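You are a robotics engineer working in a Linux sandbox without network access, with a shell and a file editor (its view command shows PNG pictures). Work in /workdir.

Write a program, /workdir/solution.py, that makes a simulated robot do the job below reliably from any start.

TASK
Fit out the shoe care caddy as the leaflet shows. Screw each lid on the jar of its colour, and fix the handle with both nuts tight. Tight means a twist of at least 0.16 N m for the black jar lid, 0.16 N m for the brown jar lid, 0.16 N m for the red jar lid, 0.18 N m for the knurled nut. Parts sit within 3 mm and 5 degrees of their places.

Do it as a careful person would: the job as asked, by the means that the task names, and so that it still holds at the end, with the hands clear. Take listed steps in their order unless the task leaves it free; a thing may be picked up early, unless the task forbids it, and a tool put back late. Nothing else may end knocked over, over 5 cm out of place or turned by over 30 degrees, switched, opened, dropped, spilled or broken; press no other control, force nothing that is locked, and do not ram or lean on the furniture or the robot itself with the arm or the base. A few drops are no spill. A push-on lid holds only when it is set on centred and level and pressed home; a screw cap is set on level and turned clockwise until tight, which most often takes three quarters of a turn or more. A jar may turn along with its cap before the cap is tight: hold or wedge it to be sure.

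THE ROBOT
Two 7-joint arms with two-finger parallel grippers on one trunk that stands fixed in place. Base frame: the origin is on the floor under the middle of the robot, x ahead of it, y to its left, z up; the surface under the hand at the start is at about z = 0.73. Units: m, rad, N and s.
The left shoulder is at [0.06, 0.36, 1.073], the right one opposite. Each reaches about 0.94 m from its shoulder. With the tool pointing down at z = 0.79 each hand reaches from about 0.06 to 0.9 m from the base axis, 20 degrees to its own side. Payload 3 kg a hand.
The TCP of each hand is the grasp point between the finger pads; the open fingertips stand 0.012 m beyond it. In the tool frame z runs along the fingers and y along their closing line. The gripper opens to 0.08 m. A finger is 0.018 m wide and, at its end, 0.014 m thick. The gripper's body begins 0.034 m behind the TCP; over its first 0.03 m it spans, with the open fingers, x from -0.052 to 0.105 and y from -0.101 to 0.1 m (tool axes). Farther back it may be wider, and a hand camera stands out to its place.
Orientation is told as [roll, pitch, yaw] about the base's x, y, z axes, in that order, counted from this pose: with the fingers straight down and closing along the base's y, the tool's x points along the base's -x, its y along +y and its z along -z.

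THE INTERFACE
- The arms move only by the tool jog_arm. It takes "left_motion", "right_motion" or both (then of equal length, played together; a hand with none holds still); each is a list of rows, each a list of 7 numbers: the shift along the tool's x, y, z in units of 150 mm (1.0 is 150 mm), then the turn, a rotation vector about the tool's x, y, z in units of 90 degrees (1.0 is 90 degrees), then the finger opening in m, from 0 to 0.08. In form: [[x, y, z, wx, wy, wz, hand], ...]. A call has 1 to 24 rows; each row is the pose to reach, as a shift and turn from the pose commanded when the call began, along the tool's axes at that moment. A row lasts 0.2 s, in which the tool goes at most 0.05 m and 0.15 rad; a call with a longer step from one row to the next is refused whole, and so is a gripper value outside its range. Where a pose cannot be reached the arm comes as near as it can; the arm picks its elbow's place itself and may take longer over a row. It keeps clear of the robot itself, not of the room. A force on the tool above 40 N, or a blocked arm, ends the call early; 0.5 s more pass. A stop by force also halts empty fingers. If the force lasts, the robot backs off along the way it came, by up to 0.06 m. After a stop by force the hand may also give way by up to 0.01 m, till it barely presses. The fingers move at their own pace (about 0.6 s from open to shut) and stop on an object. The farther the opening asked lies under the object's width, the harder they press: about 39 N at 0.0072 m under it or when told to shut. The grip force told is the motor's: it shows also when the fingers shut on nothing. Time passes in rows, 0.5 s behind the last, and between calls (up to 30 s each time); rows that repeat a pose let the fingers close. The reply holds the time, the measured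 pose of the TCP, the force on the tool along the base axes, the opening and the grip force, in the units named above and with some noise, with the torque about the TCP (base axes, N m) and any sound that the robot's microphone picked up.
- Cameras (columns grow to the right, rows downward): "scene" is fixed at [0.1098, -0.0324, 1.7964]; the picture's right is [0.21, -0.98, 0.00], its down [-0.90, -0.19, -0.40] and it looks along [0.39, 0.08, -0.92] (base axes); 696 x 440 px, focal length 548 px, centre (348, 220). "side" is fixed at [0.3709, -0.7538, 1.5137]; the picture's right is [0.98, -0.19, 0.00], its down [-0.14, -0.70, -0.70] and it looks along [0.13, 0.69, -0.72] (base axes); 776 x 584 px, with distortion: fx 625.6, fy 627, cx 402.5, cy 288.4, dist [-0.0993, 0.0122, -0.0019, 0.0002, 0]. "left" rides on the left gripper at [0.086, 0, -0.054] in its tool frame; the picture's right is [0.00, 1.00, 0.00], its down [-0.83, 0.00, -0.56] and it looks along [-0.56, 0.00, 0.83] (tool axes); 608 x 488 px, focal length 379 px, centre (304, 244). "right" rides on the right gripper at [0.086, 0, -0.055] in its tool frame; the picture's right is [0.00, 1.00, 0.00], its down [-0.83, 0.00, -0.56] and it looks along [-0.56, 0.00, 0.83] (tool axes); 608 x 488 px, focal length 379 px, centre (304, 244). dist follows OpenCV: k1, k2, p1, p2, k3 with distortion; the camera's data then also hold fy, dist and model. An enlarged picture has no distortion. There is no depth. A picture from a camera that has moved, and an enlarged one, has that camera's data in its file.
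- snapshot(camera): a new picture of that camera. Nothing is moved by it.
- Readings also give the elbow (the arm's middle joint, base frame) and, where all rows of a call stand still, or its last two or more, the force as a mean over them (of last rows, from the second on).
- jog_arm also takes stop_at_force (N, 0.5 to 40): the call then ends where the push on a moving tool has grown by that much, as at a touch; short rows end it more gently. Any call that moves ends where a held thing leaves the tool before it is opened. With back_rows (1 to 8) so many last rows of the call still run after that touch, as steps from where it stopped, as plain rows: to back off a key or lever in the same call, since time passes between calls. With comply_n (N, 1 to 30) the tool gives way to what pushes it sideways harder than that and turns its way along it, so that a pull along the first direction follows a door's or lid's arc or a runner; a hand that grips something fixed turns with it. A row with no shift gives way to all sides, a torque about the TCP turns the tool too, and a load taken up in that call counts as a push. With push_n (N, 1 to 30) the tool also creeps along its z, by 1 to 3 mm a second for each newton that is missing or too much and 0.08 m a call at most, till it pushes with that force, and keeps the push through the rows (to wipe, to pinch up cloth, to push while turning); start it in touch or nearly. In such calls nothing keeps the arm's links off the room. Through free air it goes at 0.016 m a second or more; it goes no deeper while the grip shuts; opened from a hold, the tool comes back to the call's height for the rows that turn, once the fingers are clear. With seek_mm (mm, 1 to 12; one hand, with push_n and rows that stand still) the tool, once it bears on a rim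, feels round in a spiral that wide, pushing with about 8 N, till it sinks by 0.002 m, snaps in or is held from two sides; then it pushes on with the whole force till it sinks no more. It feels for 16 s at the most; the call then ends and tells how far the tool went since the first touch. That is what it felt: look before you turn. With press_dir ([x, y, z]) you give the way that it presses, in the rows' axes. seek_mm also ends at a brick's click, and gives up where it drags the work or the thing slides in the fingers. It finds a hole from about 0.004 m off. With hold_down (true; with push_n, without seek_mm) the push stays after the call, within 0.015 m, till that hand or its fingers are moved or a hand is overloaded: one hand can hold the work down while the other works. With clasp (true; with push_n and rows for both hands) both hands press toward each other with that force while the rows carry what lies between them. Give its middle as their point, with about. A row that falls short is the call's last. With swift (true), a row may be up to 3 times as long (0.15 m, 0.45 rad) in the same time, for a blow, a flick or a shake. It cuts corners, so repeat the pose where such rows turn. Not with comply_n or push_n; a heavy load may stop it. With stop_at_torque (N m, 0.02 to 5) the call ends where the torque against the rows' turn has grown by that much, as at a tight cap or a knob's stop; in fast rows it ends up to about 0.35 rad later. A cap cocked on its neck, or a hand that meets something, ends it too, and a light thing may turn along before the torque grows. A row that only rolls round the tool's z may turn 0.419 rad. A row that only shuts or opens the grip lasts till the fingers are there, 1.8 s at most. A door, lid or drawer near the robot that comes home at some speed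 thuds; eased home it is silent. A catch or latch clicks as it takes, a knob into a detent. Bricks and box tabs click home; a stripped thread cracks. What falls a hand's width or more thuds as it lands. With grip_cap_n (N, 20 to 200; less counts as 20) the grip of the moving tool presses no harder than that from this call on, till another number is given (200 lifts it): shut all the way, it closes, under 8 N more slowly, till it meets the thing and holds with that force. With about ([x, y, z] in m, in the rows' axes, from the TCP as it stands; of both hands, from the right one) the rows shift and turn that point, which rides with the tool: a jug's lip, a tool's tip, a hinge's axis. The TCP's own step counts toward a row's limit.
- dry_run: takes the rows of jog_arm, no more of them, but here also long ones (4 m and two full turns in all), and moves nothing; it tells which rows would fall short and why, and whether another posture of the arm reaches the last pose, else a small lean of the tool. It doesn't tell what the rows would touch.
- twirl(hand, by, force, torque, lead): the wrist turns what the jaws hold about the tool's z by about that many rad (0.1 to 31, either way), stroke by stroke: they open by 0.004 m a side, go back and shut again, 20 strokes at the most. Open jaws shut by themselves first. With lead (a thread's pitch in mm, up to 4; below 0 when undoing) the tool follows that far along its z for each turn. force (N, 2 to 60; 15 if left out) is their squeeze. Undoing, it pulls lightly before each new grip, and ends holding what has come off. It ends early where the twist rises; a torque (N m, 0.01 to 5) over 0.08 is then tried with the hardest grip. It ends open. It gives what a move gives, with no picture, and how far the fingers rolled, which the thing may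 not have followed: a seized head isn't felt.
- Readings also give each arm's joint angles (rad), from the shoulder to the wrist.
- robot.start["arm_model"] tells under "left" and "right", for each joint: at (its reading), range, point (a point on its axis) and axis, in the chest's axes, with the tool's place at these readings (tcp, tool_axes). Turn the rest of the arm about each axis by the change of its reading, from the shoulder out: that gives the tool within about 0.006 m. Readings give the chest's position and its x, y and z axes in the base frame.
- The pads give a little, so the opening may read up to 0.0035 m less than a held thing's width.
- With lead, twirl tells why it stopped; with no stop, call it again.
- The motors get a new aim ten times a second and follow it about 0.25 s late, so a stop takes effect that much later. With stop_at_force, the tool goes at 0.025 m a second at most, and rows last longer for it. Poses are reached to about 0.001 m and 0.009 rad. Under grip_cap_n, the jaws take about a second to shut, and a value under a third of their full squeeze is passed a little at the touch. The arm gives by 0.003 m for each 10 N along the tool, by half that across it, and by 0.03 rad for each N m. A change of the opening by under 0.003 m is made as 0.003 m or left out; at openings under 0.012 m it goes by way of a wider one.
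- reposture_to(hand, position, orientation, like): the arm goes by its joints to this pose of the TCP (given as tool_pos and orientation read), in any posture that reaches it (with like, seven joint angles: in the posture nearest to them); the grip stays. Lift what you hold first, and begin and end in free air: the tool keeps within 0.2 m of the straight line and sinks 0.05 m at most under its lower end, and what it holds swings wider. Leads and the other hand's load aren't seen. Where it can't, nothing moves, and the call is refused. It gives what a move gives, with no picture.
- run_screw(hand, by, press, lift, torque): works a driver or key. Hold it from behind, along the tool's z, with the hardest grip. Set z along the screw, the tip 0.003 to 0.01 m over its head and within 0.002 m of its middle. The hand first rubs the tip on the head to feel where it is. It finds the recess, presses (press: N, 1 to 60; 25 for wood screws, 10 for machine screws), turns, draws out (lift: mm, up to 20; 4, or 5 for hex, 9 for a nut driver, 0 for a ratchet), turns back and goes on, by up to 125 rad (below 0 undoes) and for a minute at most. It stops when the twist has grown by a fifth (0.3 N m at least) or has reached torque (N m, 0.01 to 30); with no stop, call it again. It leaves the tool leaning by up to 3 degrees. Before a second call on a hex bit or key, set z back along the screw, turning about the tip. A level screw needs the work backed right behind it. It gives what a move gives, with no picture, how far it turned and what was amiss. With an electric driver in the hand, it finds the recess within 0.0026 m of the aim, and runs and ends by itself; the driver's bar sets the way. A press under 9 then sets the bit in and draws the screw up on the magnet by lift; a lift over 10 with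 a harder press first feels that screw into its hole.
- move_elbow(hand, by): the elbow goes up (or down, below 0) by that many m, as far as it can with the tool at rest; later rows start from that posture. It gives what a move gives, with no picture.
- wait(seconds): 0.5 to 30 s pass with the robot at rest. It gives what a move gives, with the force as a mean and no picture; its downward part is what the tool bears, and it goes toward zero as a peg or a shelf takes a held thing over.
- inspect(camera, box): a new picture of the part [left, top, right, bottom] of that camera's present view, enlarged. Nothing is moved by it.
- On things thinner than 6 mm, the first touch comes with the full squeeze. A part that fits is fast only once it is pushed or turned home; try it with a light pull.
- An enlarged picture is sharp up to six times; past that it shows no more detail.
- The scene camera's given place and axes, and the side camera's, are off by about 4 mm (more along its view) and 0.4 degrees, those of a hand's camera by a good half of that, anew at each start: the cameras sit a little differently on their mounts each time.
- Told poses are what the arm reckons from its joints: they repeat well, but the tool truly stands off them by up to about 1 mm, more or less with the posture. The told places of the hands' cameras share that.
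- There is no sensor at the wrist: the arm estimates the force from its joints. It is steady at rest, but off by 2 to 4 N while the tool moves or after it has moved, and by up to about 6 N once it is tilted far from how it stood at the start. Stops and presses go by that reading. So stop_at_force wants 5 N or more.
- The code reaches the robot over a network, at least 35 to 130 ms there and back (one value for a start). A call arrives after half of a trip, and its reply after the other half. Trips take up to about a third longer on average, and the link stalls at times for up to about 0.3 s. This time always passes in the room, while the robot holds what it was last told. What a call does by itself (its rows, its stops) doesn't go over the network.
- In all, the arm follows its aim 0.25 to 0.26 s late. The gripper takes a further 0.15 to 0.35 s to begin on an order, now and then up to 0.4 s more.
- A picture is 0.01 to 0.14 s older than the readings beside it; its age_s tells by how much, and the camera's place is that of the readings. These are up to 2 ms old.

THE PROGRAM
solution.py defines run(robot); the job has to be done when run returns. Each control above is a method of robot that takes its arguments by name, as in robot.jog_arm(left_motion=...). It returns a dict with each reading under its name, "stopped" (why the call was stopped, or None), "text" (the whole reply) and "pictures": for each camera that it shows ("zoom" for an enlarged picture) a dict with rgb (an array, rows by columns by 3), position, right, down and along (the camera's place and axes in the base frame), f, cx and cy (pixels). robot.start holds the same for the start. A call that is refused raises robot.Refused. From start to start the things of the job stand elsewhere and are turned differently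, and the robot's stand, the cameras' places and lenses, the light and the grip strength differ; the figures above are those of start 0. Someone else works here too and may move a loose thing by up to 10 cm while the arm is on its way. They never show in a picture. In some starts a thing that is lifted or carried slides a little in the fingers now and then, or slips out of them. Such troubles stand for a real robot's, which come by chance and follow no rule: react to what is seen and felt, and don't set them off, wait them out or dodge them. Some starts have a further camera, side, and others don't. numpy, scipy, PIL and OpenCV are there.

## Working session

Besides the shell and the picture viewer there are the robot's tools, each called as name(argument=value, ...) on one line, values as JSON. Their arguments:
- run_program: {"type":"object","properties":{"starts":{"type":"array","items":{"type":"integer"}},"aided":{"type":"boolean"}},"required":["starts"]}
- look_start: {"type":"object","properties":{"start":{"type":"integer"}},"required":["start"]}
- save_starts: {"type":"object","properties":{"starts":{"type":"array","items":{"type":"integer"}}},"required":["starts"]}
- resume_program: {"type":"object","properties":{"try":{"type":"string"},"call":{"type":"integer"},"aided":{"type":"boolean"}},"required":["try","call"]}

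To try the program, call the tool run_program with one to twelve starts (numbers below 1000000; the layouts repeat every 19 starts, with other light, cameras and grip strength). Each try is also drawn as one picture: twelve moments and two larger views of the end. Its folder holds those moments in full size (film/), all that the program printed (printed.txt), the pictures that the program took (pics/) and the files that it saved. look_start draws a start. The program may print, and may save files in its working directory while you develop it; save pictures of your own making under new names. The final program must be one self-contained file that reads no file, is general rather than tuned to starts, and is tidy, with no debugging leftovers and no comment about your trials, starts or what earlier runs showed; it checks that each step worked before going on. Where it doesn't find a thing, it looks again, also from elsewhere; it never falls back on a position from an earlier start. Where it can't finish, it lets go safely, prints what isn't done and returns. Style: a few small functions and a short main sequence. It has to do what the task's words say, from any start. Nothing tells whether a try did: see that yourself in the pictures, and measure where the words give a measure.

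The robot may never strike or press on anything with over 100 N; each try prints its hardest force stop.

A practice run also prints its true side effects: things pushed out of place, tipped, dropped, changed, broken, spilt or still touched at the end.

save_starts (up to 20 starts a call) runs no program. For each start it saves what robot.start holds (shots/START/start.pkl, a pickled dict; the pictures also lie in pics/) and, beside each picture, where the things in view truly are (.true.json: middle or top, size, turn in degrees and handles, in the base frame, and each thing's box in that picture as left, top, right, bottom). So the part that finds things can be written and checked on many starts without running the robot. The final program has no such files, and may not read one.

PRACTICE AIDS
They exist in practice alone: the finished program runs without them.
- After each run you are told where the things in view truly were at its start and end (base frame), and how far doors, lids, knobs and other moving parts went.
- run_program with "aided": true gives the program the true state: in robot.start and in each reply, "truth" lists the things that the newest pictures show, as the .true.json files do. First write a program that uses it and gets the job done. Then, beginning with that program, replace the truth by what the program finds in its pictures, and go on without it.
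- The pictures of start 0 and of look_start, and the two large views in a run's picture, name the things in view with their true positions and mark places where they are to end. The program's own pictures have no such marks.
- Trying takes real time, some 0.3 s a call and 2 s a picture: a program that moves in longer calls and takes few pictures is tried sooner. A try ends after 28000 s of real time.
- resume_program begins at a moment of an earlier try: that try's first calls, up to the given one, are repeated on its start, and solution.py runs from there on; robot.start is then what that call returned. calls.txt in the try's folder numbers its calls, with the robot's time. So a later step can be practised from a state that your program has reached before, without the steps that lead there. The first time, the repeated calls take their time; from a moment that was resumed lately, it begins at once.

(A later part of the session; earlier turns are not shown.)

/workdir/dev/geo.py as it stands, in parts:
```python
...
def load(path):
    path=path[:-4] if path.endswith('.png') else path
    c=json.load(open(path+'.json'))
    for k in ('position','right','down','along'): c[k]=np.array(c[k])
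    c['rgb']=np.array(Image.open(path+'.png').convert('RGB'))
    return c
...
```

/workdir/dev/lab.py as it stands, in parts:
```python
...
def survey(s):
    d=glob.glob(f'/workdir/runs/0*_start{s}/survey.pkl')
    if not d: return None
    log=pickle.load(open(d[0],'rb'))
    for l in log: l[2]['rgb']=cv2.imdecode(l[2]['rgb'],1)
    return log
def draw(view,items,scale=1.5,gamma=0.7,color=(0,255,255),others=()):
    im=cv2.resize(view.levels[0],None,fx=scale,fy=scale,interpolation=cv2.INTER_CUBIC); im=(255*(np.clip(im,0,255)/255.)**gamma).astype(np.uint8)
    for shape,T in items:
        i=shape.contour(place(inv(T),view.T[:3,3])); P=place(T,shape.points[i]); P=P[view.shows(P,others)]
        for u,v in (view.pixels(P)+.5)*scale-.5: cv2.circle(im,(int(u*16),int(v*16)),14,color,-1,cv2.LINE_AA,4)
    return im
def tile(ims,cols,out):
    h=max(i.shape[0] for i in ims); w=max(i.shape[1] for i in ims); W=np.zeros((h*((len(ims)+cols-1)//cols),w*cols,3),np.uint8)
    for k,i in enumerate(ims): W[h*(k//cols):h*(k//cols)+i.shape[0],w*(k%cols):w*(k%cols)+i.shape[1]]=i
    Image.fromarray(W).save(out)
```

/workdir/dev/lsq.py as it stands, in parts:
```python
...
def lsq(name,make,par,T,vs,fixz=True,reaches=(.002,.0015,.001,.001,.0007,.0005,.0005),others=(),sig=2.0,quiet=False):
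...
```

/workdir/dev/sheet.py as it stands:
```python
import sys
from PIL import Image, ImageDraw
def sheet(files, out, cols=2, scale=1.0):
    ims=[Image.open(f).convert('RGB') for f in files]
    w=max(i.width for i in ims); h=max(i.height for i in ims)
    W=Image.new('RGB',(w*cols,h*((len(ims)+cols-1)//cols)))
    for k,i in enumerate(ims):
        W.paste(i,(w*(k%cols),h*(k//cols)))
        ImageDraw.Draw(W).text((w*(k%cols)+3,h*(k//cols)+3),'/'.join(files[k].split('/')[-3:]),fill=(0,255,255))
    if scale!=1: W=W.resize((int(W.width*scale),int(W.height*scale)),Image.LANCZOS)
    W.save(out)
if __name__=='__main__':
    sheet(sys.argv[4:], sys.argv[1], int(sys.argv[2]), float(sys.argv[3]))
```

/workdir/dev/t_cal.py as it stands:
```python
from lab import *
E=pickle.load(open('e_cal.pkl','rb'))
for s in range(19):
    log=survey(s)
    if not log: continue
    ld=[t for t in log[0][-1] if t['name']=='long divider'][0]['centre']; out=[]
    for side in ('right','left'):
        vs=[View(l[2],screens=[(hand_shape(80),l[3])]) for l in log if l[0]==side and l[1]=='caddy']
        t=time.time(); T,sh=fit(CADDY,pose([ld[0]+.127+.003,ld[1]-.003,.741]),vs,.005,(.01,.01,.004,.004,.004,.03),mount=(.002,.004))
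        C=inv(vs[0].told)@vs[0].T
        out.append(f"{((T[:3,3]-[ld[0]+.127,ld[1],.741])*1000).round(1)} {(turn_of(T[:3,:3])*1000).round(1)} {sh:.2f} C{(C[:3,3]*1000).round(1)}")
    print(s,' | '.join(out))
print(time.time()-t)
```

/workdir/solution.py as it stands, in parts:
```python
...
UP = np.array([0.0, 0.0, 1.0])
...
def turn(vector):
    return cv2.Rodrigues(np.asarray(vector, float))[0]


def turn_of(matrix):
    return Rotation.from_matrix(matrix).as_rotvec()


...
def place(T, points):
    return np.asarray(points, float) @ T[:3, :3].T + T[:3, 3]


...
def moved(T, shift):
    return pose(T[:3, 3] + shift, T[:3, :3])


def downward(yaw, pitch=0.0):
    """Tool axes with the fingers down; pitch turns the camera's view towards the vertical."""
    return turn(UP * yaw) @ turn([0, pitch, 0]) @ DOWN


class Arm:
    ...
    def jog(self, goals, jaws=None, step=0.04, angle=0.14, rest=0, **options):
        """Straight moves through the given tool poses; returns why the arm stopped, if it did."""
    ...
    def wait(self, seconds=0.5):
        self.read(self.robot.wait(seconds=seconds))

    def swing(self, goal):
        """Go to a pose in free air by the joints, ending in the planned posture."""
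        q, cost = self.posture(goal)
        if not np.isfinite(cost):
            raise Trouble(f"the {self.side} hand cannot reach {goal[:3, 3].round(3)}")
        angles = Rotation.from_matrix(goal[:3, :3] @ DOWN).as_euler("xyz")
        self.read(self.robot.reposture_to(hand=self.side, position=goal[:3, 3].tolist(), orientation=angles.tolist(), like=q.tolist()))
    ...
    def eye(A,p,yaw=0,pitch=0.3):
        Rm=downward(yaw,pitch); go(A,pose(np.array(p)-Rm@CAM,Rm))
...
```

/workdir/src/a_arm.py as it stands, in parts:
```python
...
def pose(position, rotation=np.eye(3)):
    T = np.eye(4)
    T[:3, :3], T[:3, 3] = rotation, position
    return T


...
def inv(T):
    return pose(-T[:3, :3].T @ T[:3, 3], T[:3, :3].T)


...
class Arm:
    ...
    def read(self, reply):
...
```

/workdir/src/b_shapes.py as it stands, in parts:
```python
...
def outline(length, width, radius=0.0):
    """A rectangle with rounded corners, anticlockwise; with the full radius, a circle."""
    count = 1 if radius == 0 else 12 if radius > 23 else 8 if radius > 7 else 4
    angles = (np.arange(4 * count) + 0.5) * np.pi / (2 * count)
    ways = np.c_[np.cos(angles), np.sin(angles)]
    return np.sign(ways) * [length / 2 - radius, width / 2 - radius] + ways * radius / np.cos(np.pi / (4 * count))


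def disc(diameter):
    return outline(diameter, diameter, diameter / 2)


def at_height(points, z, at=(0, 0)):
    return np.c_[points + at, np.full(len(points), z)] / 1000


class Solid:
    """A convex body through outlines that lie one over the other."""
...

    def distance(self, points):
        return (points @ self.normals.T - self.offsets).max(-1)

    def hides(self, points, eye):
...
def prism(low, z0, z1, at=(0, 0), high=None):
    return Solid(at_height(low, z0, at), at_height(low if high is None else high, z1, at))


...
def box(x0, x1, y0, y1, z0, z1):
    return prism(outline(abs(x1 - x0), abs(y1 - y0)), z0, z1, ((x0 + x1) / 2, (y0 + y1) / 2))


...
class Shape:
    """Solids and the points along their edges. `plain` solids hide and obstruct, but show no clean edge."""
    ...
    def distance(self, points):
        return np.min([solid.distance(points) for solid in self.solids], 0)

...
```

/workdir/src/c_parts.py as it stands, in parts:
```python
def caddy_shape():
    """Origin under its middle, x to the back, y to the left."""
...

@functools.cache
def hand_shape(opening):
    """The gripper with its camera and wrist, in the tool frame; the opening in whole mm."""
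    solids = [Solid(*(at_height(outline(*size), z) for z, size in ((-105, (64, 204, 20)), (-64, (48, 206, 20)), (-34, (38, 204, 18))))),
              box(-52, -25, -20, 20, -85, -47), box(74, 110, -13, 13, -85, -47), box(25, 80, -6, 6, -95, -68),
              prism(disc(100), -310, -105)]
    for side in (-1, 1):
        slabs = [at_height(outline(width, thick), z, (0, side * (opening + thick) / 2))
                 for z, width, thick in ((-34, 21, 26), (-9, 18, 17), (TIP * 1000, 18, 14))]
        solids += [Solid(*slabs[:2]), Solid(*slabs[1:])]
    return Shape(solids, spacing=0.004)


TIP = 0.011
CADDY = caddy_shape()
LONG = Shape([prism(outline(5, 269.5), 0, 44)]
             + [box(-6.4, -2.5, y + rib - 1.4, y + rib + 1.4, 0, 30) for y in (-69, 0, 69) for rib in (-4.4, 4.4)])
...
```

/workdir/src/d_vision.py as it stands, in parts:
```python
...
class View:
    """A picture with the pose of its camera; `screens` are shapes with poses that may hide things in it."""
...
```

```bash
cd /workdir; python3 - <<'E'
s=open('src/c_parts.py').read()
i=s.index('@functools.cache'); j=s.index('TIP = ')
s=s[:i]+'''@functools.cache
def fingers(opening):
    """Both fingers in the tool frame; the opening in whole mm."""
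    solids = []
    for side in (-1, 1):
        slabs = [at_height(outline(width, thick), z, (0, side * (opening + thick) / 2))
                 for z, width, thick in ((-34, 21, 26), (-9, 18, 17), (TIP * 1000, 18, 14))]
        solids += [Solid(*slabs[:2]), Solid(*slabs[1:])]
    return Shape(solids)


'''+s[j:]
s=s.replace('CADDY = caddy_shape()\n','''PALM = Shape([Solid(*(at_height(outline(*size), z) for z, size in ((-105, (64, 204, 20)), (-64, (48, 206, 20)), (-34, (38, 204, 18))))),
              box(-52, -25, -20, 20, -85, -47), box(74, 110, -13, 13, -85, -47), box(25, 80, -6, 6, -95, -68),
              prism(disc(100), -310, -105)], spacing=0.005)
CADDY = caddy_shape()
''')
open('src/c_parts.py','w').write(s)
E
cd dev; sed -i 's/hand_shape/fingers/' t_cal.py; python3 t_cal.py
```

```text
0 [ 0.5 -0.5 -0.5] [-0.9  0.4  0.9] 0.81 C[-0.3  0.4  3.2] | [0.9 0.  0.3] [-0.2  0.3  1.5] 0.82 C[ 0.3 -1.3 -0.3]
1 [-0.2  0.1  0.2] [-0.7 -0.6 -0.7] 0.85 C[-1.  -0.8  1.4] | [-0.9 -0.   0. ] [-0.3  0.2 -0.8] 0.83 C[ 0.4 -1.5  1.3]
2 [0.1 0.2 0.3] [ 2.3  0.6 -1.3] 0.86 C[ 1.7  0.  -1. ] | [ 3.7 -2.  -6.8] [ 0.7  1.9 -5.6] 0.50 C[ 1.4 -2.3  1.2]
3 [-0.6  0.4 -0.3] [-0.7  1.7 -0.3] 0.87 C[-0.4 -1.   0.7] | [0.2 1.4 0.6] [1.8 0.  1. ] 0.85 C[-1.3  0.8  5.3]
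4 [-0.3 -1.5 -0.9] [-4.3 -0.4  2.4] 0.82 C[ 1.9 -1.6  4.9] | [ 0.9 -1.  -0.1] [-0.6 -0.9  0.1] 0.87 C[-0.2 -0.5  0.1]
5 [ 0.1 -0.   0.2] [ 0.2 -0.4 -1.2] 0.80 C[ 1.5  0.3 -0.5] | [ 0.7 -0.8  1. ] [-0.7 -1.   3.3] 0.83 C[ 0.4 -0.3 -0.5]
6 [-0.3 -0.  -0.4] [-0.4  0.5  2.7] 0.86 C[-0.9  0.3  4.3] | [0.4 0.3 0. ] [0.7 0.7 5.7] 0.86 C[-0.7 -2.4 -0.1]
7 [0.1 0.1 0.3] [ 0.7 -1.   1.4] 0.88 C[-0.1 -0.9 -0.7] | [-0.2 -0.9  0.2] [0.4 0.1 2.9] 0.85 C[-0.5  0.3  0.7]
8 [ 0.1  0.5 -0.2] [-0.3 -1.8  1. ] 0.84 C[-0.8 -1.4 -0.9] | [-1.4 -1.1  0.9] [ 1.9 -1.2 -0.9] 0.87 C[-0.7 -0.1  2.5]
9 [-0.3 -0.2 -0.8] [-0.3  1.1 -3. ] 0.83 C[-0.7  0.2  0.4] | [-0.4  1.   0.2] [ 0.3  0.9 -0.8] 0.85 C[-1.3  0.7 -4.3]
10 [0.  1.  0.1] [ 0.7 -0.2  4. ] 0.85 C[-0.7 -1.3 -0.9] | [-0.1  0.3  1.2] [ 0.6 -1.  -2. ] 0.82 C[-0.5 -0.1 -2.8]
11 [-0.2  0.6 -0.5] [-0.4  1.2 -5.1] 0.82 C[-1.3 -1.5 -4.9] | [ 0.6 -6.1 -1.2] [-0.9  0.6 -7.9] 0.49 C[-2.  -4.  -0.9]
13 [ 0.7 -0.  -0.1] [-1.  -1.8 -3.3] 0.87 C[-1.3  1.8 -2.2] | [-0.9 -0.6  0.9] [-0.4 -0.4  1.1] 0.85 C[ 0.8 -0.3  1.2]
14 [-0.5  1.1  0.2] [-0.6  0.2  3.5] 0.87 C[1.7 1.9 0.4] | [-0.3  0.4  0.3] [ 0.  -0.7  1.2] 0.85 C[ 1.4 -1.7  2.9]
15 [ 0.1 -1.2 -0.6] [-3.9  1.   1.3] 0.85 C[ 2.3 -0.3  3. ] | [ 0.9 -0.1  0.7] [ 0.2 -1.2  2.6] 0.86 C[-1.5 -0.2  2.7]
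16 [0.7 0.1 0.9] [-0.8 -1.8  4.5] 0.87 C[-0.4 -0.8  1.6] | [-0.9  0.7  0.5] [1.  0.9 0.6] 0.86 C[-0.2 -1.5 -0.9]
17 [ 0.5 -0.5  0. ] [ 0.1 -0.6 -1.8] 0.87 C[0.2 1.3 3.3] | [ 0.9 -0.6  0.6] [-0.4 -0.4 -2.1] 0.87 C[-0.8 -1.1 -3.6]
0.4084815979003906
```

```bash
cd /workdir/dev; cat >> lab.py <<'E'
def calibrated(s):
    """views of a survey with corrections, caddy pose, truth"""
    f=f'/workdir/dev/cache_{s}.pkl'; log=survey(s)
    if not log: return None
    if not os.path.exists(f):
        ld=[t for t in log[0][-1] if t['name']=='long divider'][0]['centre']; out={}
        for side in ('right','left'):
            vs=[View(l[2],screens=[(fingers(80),l[3])]) for l in log if l[0]==side and l[1]=='caddy']
            T,sh=fit(CADDY,pose([ld[0]+.127,ld[1],.741]),vs,.003,(.01,.01,.004,.004,.004,.03),mount=(.002,.004)); assert sh>.75
            out[side]=(inv(vs[0].told)@vs[0].T,T)
        pickle.dump(out,open(f,'wb'))
    out=pickle.load(open(f,'rb')); vs=[]
    for l in log:
        v=View(l[2],out[l[0]][0],[(fingers(80),l[3])]); v.side,v.tag=l[0],l[1]; vs.append(v)
    return vs,out['right'][1],log[0][-1]
E
cat > board.py <<'E'
from lab import *
from lsq import lsq
def board(x0,x1,y0,y1): return Shape([box(x0,x1,y0,y1,-11,0)],spacing=.006)
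for s in (0,1,5,10,14):
    vs,C,truth=calibrated(s); vs=[v for v in vs if v.tag in('survey',)]
    p=dict(x0=-215,x1=95,y0=-400,y1=390)
    for _ in range(2): p,T=lsq('b',board,p,C,vs,reaches=(.006,.004,.003,.002,.001,.001),sig=30,others=[(CADDY,C)],quiet=True); d=(T[:2,3]-C[:2,3])*1000; p=dict(x0=p['x0']+d[0],x1=p['x1']+d[0],y0=p['y0']+d[1],y1=p['y1']+d[1])
    print(s,{k:round(v,1) for k,v in p.items()})
tile([draw(v,[(board(**p),C)],1,others=[(CADDY,C)]) for v in vs],3,'../pics/a.png')
E
python3 board.py
```

```text
0 {'x0': np.float64(-214.2), 'x1': np.float64(90.4), 'y0': np.float64(-389.6), 'y1': np.float64(390.3)}
1 {'x0': np.float64(-214.4), 'x1': np.float64(89.8), 'y0': np.float64(-389.2), 'y1': np.float64(389.4)}
5 {'x0': np.float64(-213.9), 'x1': np.float64(92.5), 'y0': np.float64(-389.7), 'y1': np.float64(389.0)}
10 {'x0': np.float64(-214.6), 'x1': np.float64(91.6), 'y0': np.float64(-389.5), 'y1': np.float64(389.0)}
14 {'x0': np.float64(-214.2), 'x1': np.float64(89.8), 'y0': np.float64(-388.8), 'y1': np.float64(388.2)}
```

View /workdir/pics/a.png

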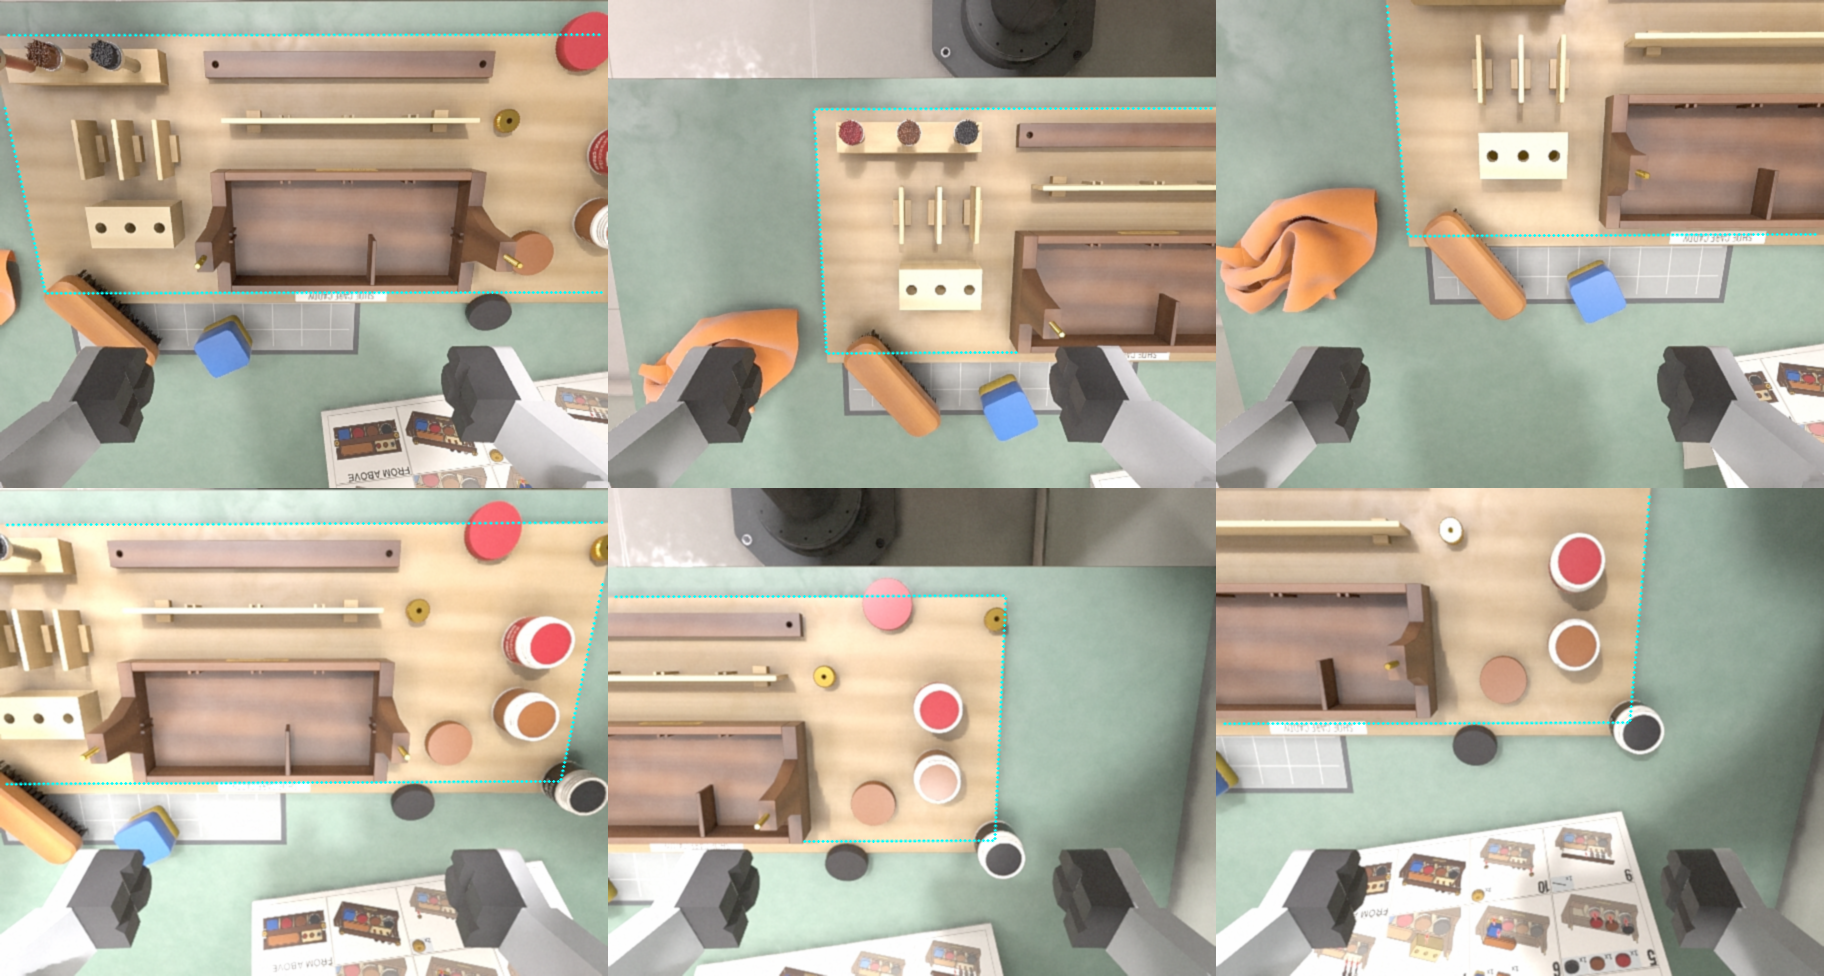

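```bash
cd /workdir; python3 - <<'E'
s=open('src/b_shapes.py').read()
s=s.replace('''    def distance(self, points):
        return np.min([solid.distance(points) for solid in self.solids], 0)
''','''    def gap(self, points, limit):
        """How far the nearest of the points stays outside, up to `limit`."""
        points = points[np.all((points > self.low - limit) & (points < self.high + limit), 1)]
        return min([limit] + [solid.distance(points).min() for solid in self.solids if len(points)])
''')
open('src/b_shapes.py','w').write(s)
E
cat >> src/c_parts.py <<'E'
BOARD = Shape([box(-214, 106, -390, 390, -11, 0)], spacing=0.004)
E
cat > src/e_hand.py <<'E'


# ---------------------------------------------------------------- hands

MOUNT = pose([0.086, 0, -0.0547], Rotation.from_matrix([[0, -0.8266, -0.5628], [1, 0, 0], [0, -0.5628, 0.8266]]).as_matrix())


class Hand(Arm):
    """An arm whose tool pose is kept in step with that of its camera."""

    def __init__(self, robot, side):
        self.offset, self.correction = np.eye(4), np.eye(4)
        super().__init__(robot, side)

    def read(self, reply):
        super().read(reply)
        self.T = self.T @ self.offset
        return reply

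    def look(self):
        view = View(self.robot.snapshot(camera=self.side)["pictures"][self.side], self.correction)
        self.offset = self.offset @ inv(self.T) @ view.told @ inv(MOUNT)
        self.T = view.told @ inv(MOUNT)
        view.screens = [(fingers(round(self.opening * 1000)), self.T)]
        return view

    def look_from(self, goal):
        self.swing(goal)
        self.wait(0.7)
        return self.look()

    def settle(self, goal, within=0.0002):
        """Creep up to a pose till the readings agree with it."""
        for _ in range(4):
            self.jog(goal, rest=1)
            if np.linalg.norm(goal[:3, 3] - self.T[:3, 3]) < within and np.linalg.norm(turn_of(goal[:3, :3] @ self.T[:3, :3].T)) < 10 * within:
                break


def clearance(T, opening, obstacles, limit=0.012):
    """How near the hand at this pose comes to the obstacles (shapes with poses)."""
    least = limit
    for mine in (fingers(round(opening * 1000)), PALM):
        for shape, S in obstacles:
            M = inv(T) @ S
            if np.linalg.norm(place(M, shape.middle) - mine.middle) < shape.radius + mine.radius + limit:
                least = shape.gap(place(inv(M), mine.cloud), mine.gap(place(M, shape.cloud), least))
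    return least
E
cat > dev/tail_x0.py <<'E'

import pickle
LOG=open('log.txt','w')
np.set_printoptions(precision=4,suppress=True,linewidth=200)
def log(*a): print(*a,file=LOG,flush=True)
def err(A,B): return np.r_[(A[:3,3]-B[:3,3])*1000,turn_of(A[:3,:3]@B[:3,:3].T)*1000].round(1)
def setup(robot,sides=('right','left')):
    H={s:Hand(robot,s) for s in ('left','right')}
    H['left'].swing(pose([0.42,0.33,1.12],downward(0)))
    ld=[t for t in robot.start['truth'] if t['name']=='long divider'][0]['centre']; x,y=ld[0]+.127,ld[1]
    for side in sides:
        A=H[side]; s=1 if side=='right' else -1
        vs=[A.look_from(pose([x+dx,y,z],downward(yaw,pitch))) for dx,z,yaw,pitch in ((-.04,.97,0,0),(-.03,.97,1.2*s,0),(-.03,.97,-1.0*s,0),(-0.01,.95,0,.55),(0.0,1.0,2.4*s,0.1))]
        A.caddy,sh=fit(CADDY,pose([x,y,.741]),vs,.003,(.01,.01,.004,.004,.004,.03),mount=(.002,.004)); A.correction=inv(vs[0].told)@vs[0].T
        log(side,sh,err(A.caddy,pose([x,y,.741])))
        A.swing(pose([0.42,-s*0.33,1.12],downward(0)))
    return H
def state(A): return f"t={A.reply['clock']:.1f} F={A.force.round(1)} M={A.torque.round(2)} open={A.opening*1000:.1f} grip={A.reply[A.side+'_finger_force']} stop={A.reply['stopped']}"
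E
cat > dev/tail_x1.py <<'E'
def run(robot):
    H=setup(robot,('right',)); A=H['right']; C=A.caddy
    # touch test on the board
    p=place(C,[-.02,-.185,0]); A.jaws=0.0
    A.look_from(pose(p+[-.14,0,.2],downward(0)))
    p=place(C,[-.143,-.30,0]); p=place(C,[-.0,-.0,0.008])
    A.look_from(pose(p+[0,-.02,.17],downward(np.pi/2))); A.jog(pose(p+[0,-.02,.02],downward(np.pi/2)),jaws=0.0); A.look(); log(state(A))
    A.jog(moved(A.T,[0,0,-.016]),step=.001,stop_at_force=5); log('touch',A.T[2,3]-p[2],state(A)); log(A.reply['text']); A.wait(); log(A.T[2,3]-p[2],state(A))
    A.jog(moved(A.T,[0,0,.15]),jaws=.04)
    # long divider
    P=C@pose([-.125,0,0]); G=pose([0,0,.040],downward(np.pi/2))
    vs=[A.look_from(moved(P@G,[0.0,0,.16]))]
    A.jog(moved(P@G,[0,0,.07]),rest=2); vs.append(A.look())
    P2,sh=fit(LONG,P,vs,.003,(.005,.005,.0005,.005,.005,.02)); log('long',sh,err(P2,P)); P=P2
    A.jog(P@G,jaws=.025); A.settle(P@G); log('settle',err(A.T,P@G))
    A.jog(A.T,jaws=0.0,rest=4); log('closed',err(A.T,P@G),state(A))
    v=A.look(); Q,sh=fit(LONG,P,[v],.002,(.002,.02)); log('in hand',sh,err(inv(A.T)@Q,inv(G)))
    A.jog(moved(A.T,[0,0,.06]),rest=1); log('lifted',state(A))
    v=A.look(); Q,sh=fit(LONG,A.T@inv(G),[v],.002,(.002,.02)); log('in hand',sh,err(inv(A.T)@Q,inv(G))); G=inv(Q)@A.T
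    goal=C@pose([.004,0,.008])
    A.jog([moved(goal@G,[-.07,0,.052]),moved(goal@G,[-.07,0,.14]),moved(goal@G,[0,0,.14])],rest=2); v=A.look()
    Q,sh=fit(LONG,A.T@inv(G),[v],.002,(.002,.02)); log('in hand',sh,err(inv(A.T)@Q,inv(G))); G=inv(Q)@A.T
    C2,sh=fit(CADDY,C,[v],.002,(.001,.001,.0005,.002,.002,.005),others=[(LONG,Q)]); log('caddy',sh,err(C2,C)); C=C2; goal=C@pose([.004,0,.008])
    askew=goal@pose([0,0,0],turn(UP*.25))@G
    A.jog([moved(askew,[0,0,.14]),moved(askew,[0,0,.038])],rest=1); log('askew',state(A)); v=A.look()
    Q,sh=fit(LONG,A.T@inv(G),[v],.002,(.002,.02)); log('in hand',sh,err(inv(A.T)@Q,inv(G))); G=inv(Q)@A.T
    C2,sh=fit(CADDY,C,[v],.002,(.001,.001,.0005,.002,.002,.005),others=[(LONG,Q)]); log('caddy',sh,err(C2,C)); C=C2; goal=C@pose([.004,0,.008])
    A.settle(moved(goal@pose([0,0,0],turn(UP*.25))@G,[0,0,.036]))
    A.jog(moved(goal@G,[0,0,.036]),angle=.03,stop_at_force=8); log('turned',err(A.T,goal@G),state(A))
    A.settle(moved(goal@G,[0,0,.034])); log('settled',err(A.T,goal@G),state(A)); v=A.look()
    Q,sh=fit(LONG,A.T@inv(G),[v],.002,(.002,.02)); log('in hand',sh,err(inv(A.T)@Q,inv(G)))
    C2,sh=fit(CADDY,C,[v],.002,(.001,.001,.0005,.002,.002,.005),others=[(LONG,Q)]); log('caddy',sh,err(C2,C))
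    A.jog(moved(goal@G,[0,0,-.003]),step=.004,stop_at_force=10); log('down',err(A.T,goal@G),state(A)); log(A.reply['text']); A.look()
    A.jog(A.T,jaws=.025,rest=3); A.jog(moved(A.T,[0,0,.13]),rest=2); v=A.look()
    Q,sh=fit(LONG,goal,[v],.003,(.003,.02),others=[(CADDY,C)]); log('final',sh,err(Q,goal))
E
cat > dev/mk.sh <<'E'
#!/bin/bash
cd /workdir; cat src/*.py $(for t in "$@"; do echo dev/tail_$t.py; done) > solution.py; python3 -m py_compile solution.py && echo ok
E
chmod +x dev/mk.sh; dev/mk.sh x0 x1
```

```text
ok
```

run_program(starts=[0], aided=true)

```text
start 0: the program ran to its end; ended at 74 s after 61 calls; force stops 0; side effects: none; picture: runs/011_start0/film.png
truly, at the start (base frame, m): long divider middle [0.441, -0.009, 0.763], turned -90.0 degrees; short divider middle [0.473, -0.214, 0.763], turned -90.0 degrees; short divider middle [0.473, -0.256, 0.763], turned -90.0 degrees; short divider middle [0.473, -0.298, 0.763], turned -90.0 degrees; black cream jar middle [0.621, 0.393, 0.763], turned 10.0 degrees; black cream dauber middle [0.388, -0.234, 0.789], turned -90.0 degrees; brown cream jar middle [0.527, 0.347, 0.766], turned -124.0 degrees; brown cream dauber middle [0.388, -0.289, 0.789], turned -90.0 degrees; red cream jar middle [0.375, 0.398, 0.762], turned -29.0 degrees; red cream dauber middle [0.388, -0.344, 0.789], turned -90.0 degrees; dauber block middle [0.558, -0.254, 0.763], turned -90.0 degrees; shine sponge middle [0.724, -0.301, 0.754], turned 131.0 degrees; horsehair brush middle [0.591, -0.391, 0.763], turned -175.0 degrees; caddy handle middle [0.385, -0.009, 0.748], turned -90.0 degrees; black jar lid middle [0.655, 0.239, 0.748], turned -113.0 degrees; brown jar lid middle [0.538, 0.236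, 0.748], turned -90.0 degrees
truly, at the end (base frame, m): long divider middle [0.57, -0.009, 0.771], turned -90.0 degrees; short divider middle [0.473, -0.214, 0.763], turned -90.0 degrees; short divider middle [0.473, -0.256, 0.763], turned -90.0 degrees; short divider middle [0.473, -0.298, 0.763], turned -90.0 degrees; black cream jar middle [0.621, 0.393, 0.763], turned 10.0 degrees; black cream dauber middle [0.388, -0.234, 0.789], turned -90.0 degrees; brown cream jar middle [0.527, 0.347, 0.766], turned -124.0 degrees; brown cream dauber middle [0.388, -0.289, 0.789], turned -90.0 degrees; red cream jar middle [0.375, 0.398, 0.762], turned -29.0 degrees; red cream dauber middle [0.388, -0.344, 0.789], turned -90.0 degrees; dauber block middle [0.558, -0.254, 0.763], turned -90.0 degrees; shine sponge middle [0.724, -0.301, 0.754], turned 131.0 degrees; horsehair brush middle [0.591, -0.391, 0.763], turned -175.0 degrees; caddy handle middle [0.385, -0.009, 0.748], turned -90.0 degrees; black jar lid middle [0.655, 0.239, 0.748], turned -113.0 degrees; brown jar lid middle [0.538, 0.236, 0.748], turned -90.0 degrees
```

```bash
cd /workdir; cat runs/011_start0/log.txt; ls runs/011_start0/pics/*.png | tr '\n' ' '
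```

```text
right 0.8114578551349899 [ 0.5 -0.6 -0.6 -0.8 -0.1  0.6]
t=34.1 F=[ 0.1 -0.8  0.9] M=[ 0.08 -0.03 -0.04] open=0.0 grip=26.8 stop=None
touch 0.012235607945685123 t=37.0 F=[ 1.5 -1.2  0.8] M=[0.06 0.13 0.03] open=0.0 grip=27.0 stop=stopped in row 11 (right hand): the force on the tool changed by as much as was asked; the commanded pose now lies on the row's line, as far along as the tool got
clock: 37.0
left_tool_pos: [0.4198, 0.3302, 1.1197]
left_orientation: [0.0, 0.0, 0.0]
left_force: [0.3, 0.6, 0.2]
left_wrist_torque: [0.08, -0.03, -0.16]
left_opening: 0.0799
left_finger_force: 0.0
left_joint angles: [0.079, -0.62, 0.003, 2.532, 0.002, 1.229, 0.08]
left_elbow: [-0.056, 0.369, 1.378]
right_tool_pos: [0.5685, -0.0296, 0.7612]
right_orientation: [0.002, 0.0, 1.569]
right_force: [1.5, -1.2, 0.8]
right_wrist_torque: [0.06, 0.13, 0.03]
right_opening: 0.0
right_finger_force: 27.0
right_joint angles: [0.567, 0.681, 0.009, 1.963, -0.009, 0.497, -0.988]
right_elbow: [0.281, -0.218, 1.267]
right joints allow a turn about the tool's z of: [3.665, -3.316]
chest position: [-0.0, 0.0002, 1.0733]
chest axes: [[1.0, 0.0, 0.0], [0.0, 1.0, 0.0], [0.0, 0.0, 1.0]]
stopped in row 11 (right hand): the force on the tool changed by as much as was asked; the commanded pose now lies on the row's line, as far along as the tool got
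0.012235607945685123 t=38.0 F=[ 1.5 -1.3  0.9] M=[0.06 0.14 0.02] open=0.0 grip=26.3 stop=None
long 0.7992287894613598 [-0.  -0.1  0.2  1.7  3.7  0.2]
settle [ 0.1  0.3  0.1  2.1  2.  -4.1]
closed [-1.6  0.   0.   1.1  9.  -1.1] t=51.2 F=[-3.8 -1.9  1.8] M=[0.32 0.1  0.01] open=8.1 grip=39.0 stop=None
in hand 0.8904965418229894 [ 0.1 -2.4 -0.7 15.2 -2.2 -1.6]
lifted t=52.5 F=[ 0.2 -1.5  1. ] M=[ 0.23 -0.05 -0.01] open=8.1 grip=38.8 stop=None
in hand 0.6329945987469643 [ -1.   -1.8   0.6   6.  -14.6  -5. ]
in hand 0.7579804923916169 [ 0.7 -0.9 -0.9 21.2  2.2  5.2]
caddy 0.8163476255948592 [ 0.3 -0.1  0.3 -2.2 -0.4 -0.1]
askew t=56.9 F=[ 1.  -1.1  1.1] M=[ 0.09 -0.03 -0.13] open=8.1 grip=38.8 stop=None
in hand 0.870453774426318 [ 0.1 -0.1 -0.5  2.7  5.6  0.8]
caddy 0.8376300419104161 [-0.1 -0.  -0.1  1.4 -1.6  0.4]
turned [ 0.4 -0.  35.8 -7.6  1.6  3. ] t=63.4 F=[ 0.9 -0.1  0.5] M=[-0.06 -0.07 -0.15] open=7.8 grip=38.7 stop=None
settled [ 0.3 -0.3 34.2  1.4  2.7  3. ] t=67.3 F=[0.5 0.4 0.1] M=[-0.01 -0.01 -0.1 ] open=7.8 grip=39.3 stop=None
in hand 0.8738049967455055 [-0.  -0.1  0.2  4.3 -1.3 -0.3]
caddy 0.8064943795017799 [ 0.1  0.2  0.2  0.1 -1.2  0.4]
down [-0.1 -0.1  0.8  0.5  3.1  0.4] t=70.2 F=[ 0.3 -0.6  1.9] M=[ 0.01 -0.06 -0.01] open=7.8 grip=39.1 stop=stopped in row 10 (right hand): the force on the tool changed by as much as was asked; the commanded pose now lies on the row's line, as far along as the tool got
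clock: 70.2
left_tool_pos: [0.4199, 0.3301, 1.1197]
left_orientation: [0.0, 0.0, 0.0]
left_force: [2.3, -0.2, 0.8]
left_wrist_torque: [-0.02, 0.38, 0.1]
left_opening: 0.0799
left_finger_force: 0.0
left_joint angles: [0.079, -0.62, 0.003, 2.532, 0.002, 1.229, 0.08]
left_elbow: [-0.056, 0.369, 1.378]
right_tool_pos: [0.5704, -0.0096, 0.7886]
right_orientation: [0.031, 0.007, 1.571]
right_force: [0.3, -0.6, 1.9]
right_wrist_torque: [0.01, -0.06, -0.01]
right_opening: 0.0078
right_finger_force: 39.1
right_joint angles: [0.618, 0.653, -0.017, 1.906, 0.04, 0.613, -1.0]
right_elbow: [0.2709, -0.2122, 1.2741]
right joints allow a turn about the tool's z of: [3.665, -3.142]
chest position: [-0.0, 0.0001, 1.0733]
chest axes: [[1.0, 0.0, 0.0], [0.0, 1.0, 0.0001], [0.0, -0.0001, 1.0]]
stopped in row 10 (right hand): the force on the tool changed by as much as was asked; the commanded pose now lies on the row's line, as far along as the tool got
final 0.8700746648750527 [ 0.1 -0.3  0.4  2.8 12.7 -0.1]
runs/011_start0/pics/000_left.png runs/011_start0/pics/000_right.png runs/011_start0/pics/000_scene.png runs/011_start0/pics/000_side.png runs/011_start0/pics/004_right.png runs/011_start0/pics/008_right.png runs/011_start0/pics/012_right.png runs/011_start0/pics/016_right.png runs/011_start0/pics/020_right.png runs/011_start0/pics/025_right.png runs/011_start0/pics/029_right.png runs/011_start0/pics/031_right.png runs/011_start0/pics/038_right.png runs/011_start0/pics/041_right.png runs/011_start0/pics/049_right.png runs/011_start0/pics/051_right.png runs/011_start0/pics/054_right.png runs/011_start0/pics/056_right.png runs/011_start0/pics/068_right.png runs/011_start0/pics/070_right.png runs/011_start0/pics/074_right.png 
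```

```bash
cd /workdir; r=runs/011_start0/pics; python3 dev/sheet.py pics/a.png 3 0.9 $r/031_right.png $r/038_right.png $r/049_right.png $r/056_right.png $r/068_right.png $r/074_right.png
```

```text
(no output)
```

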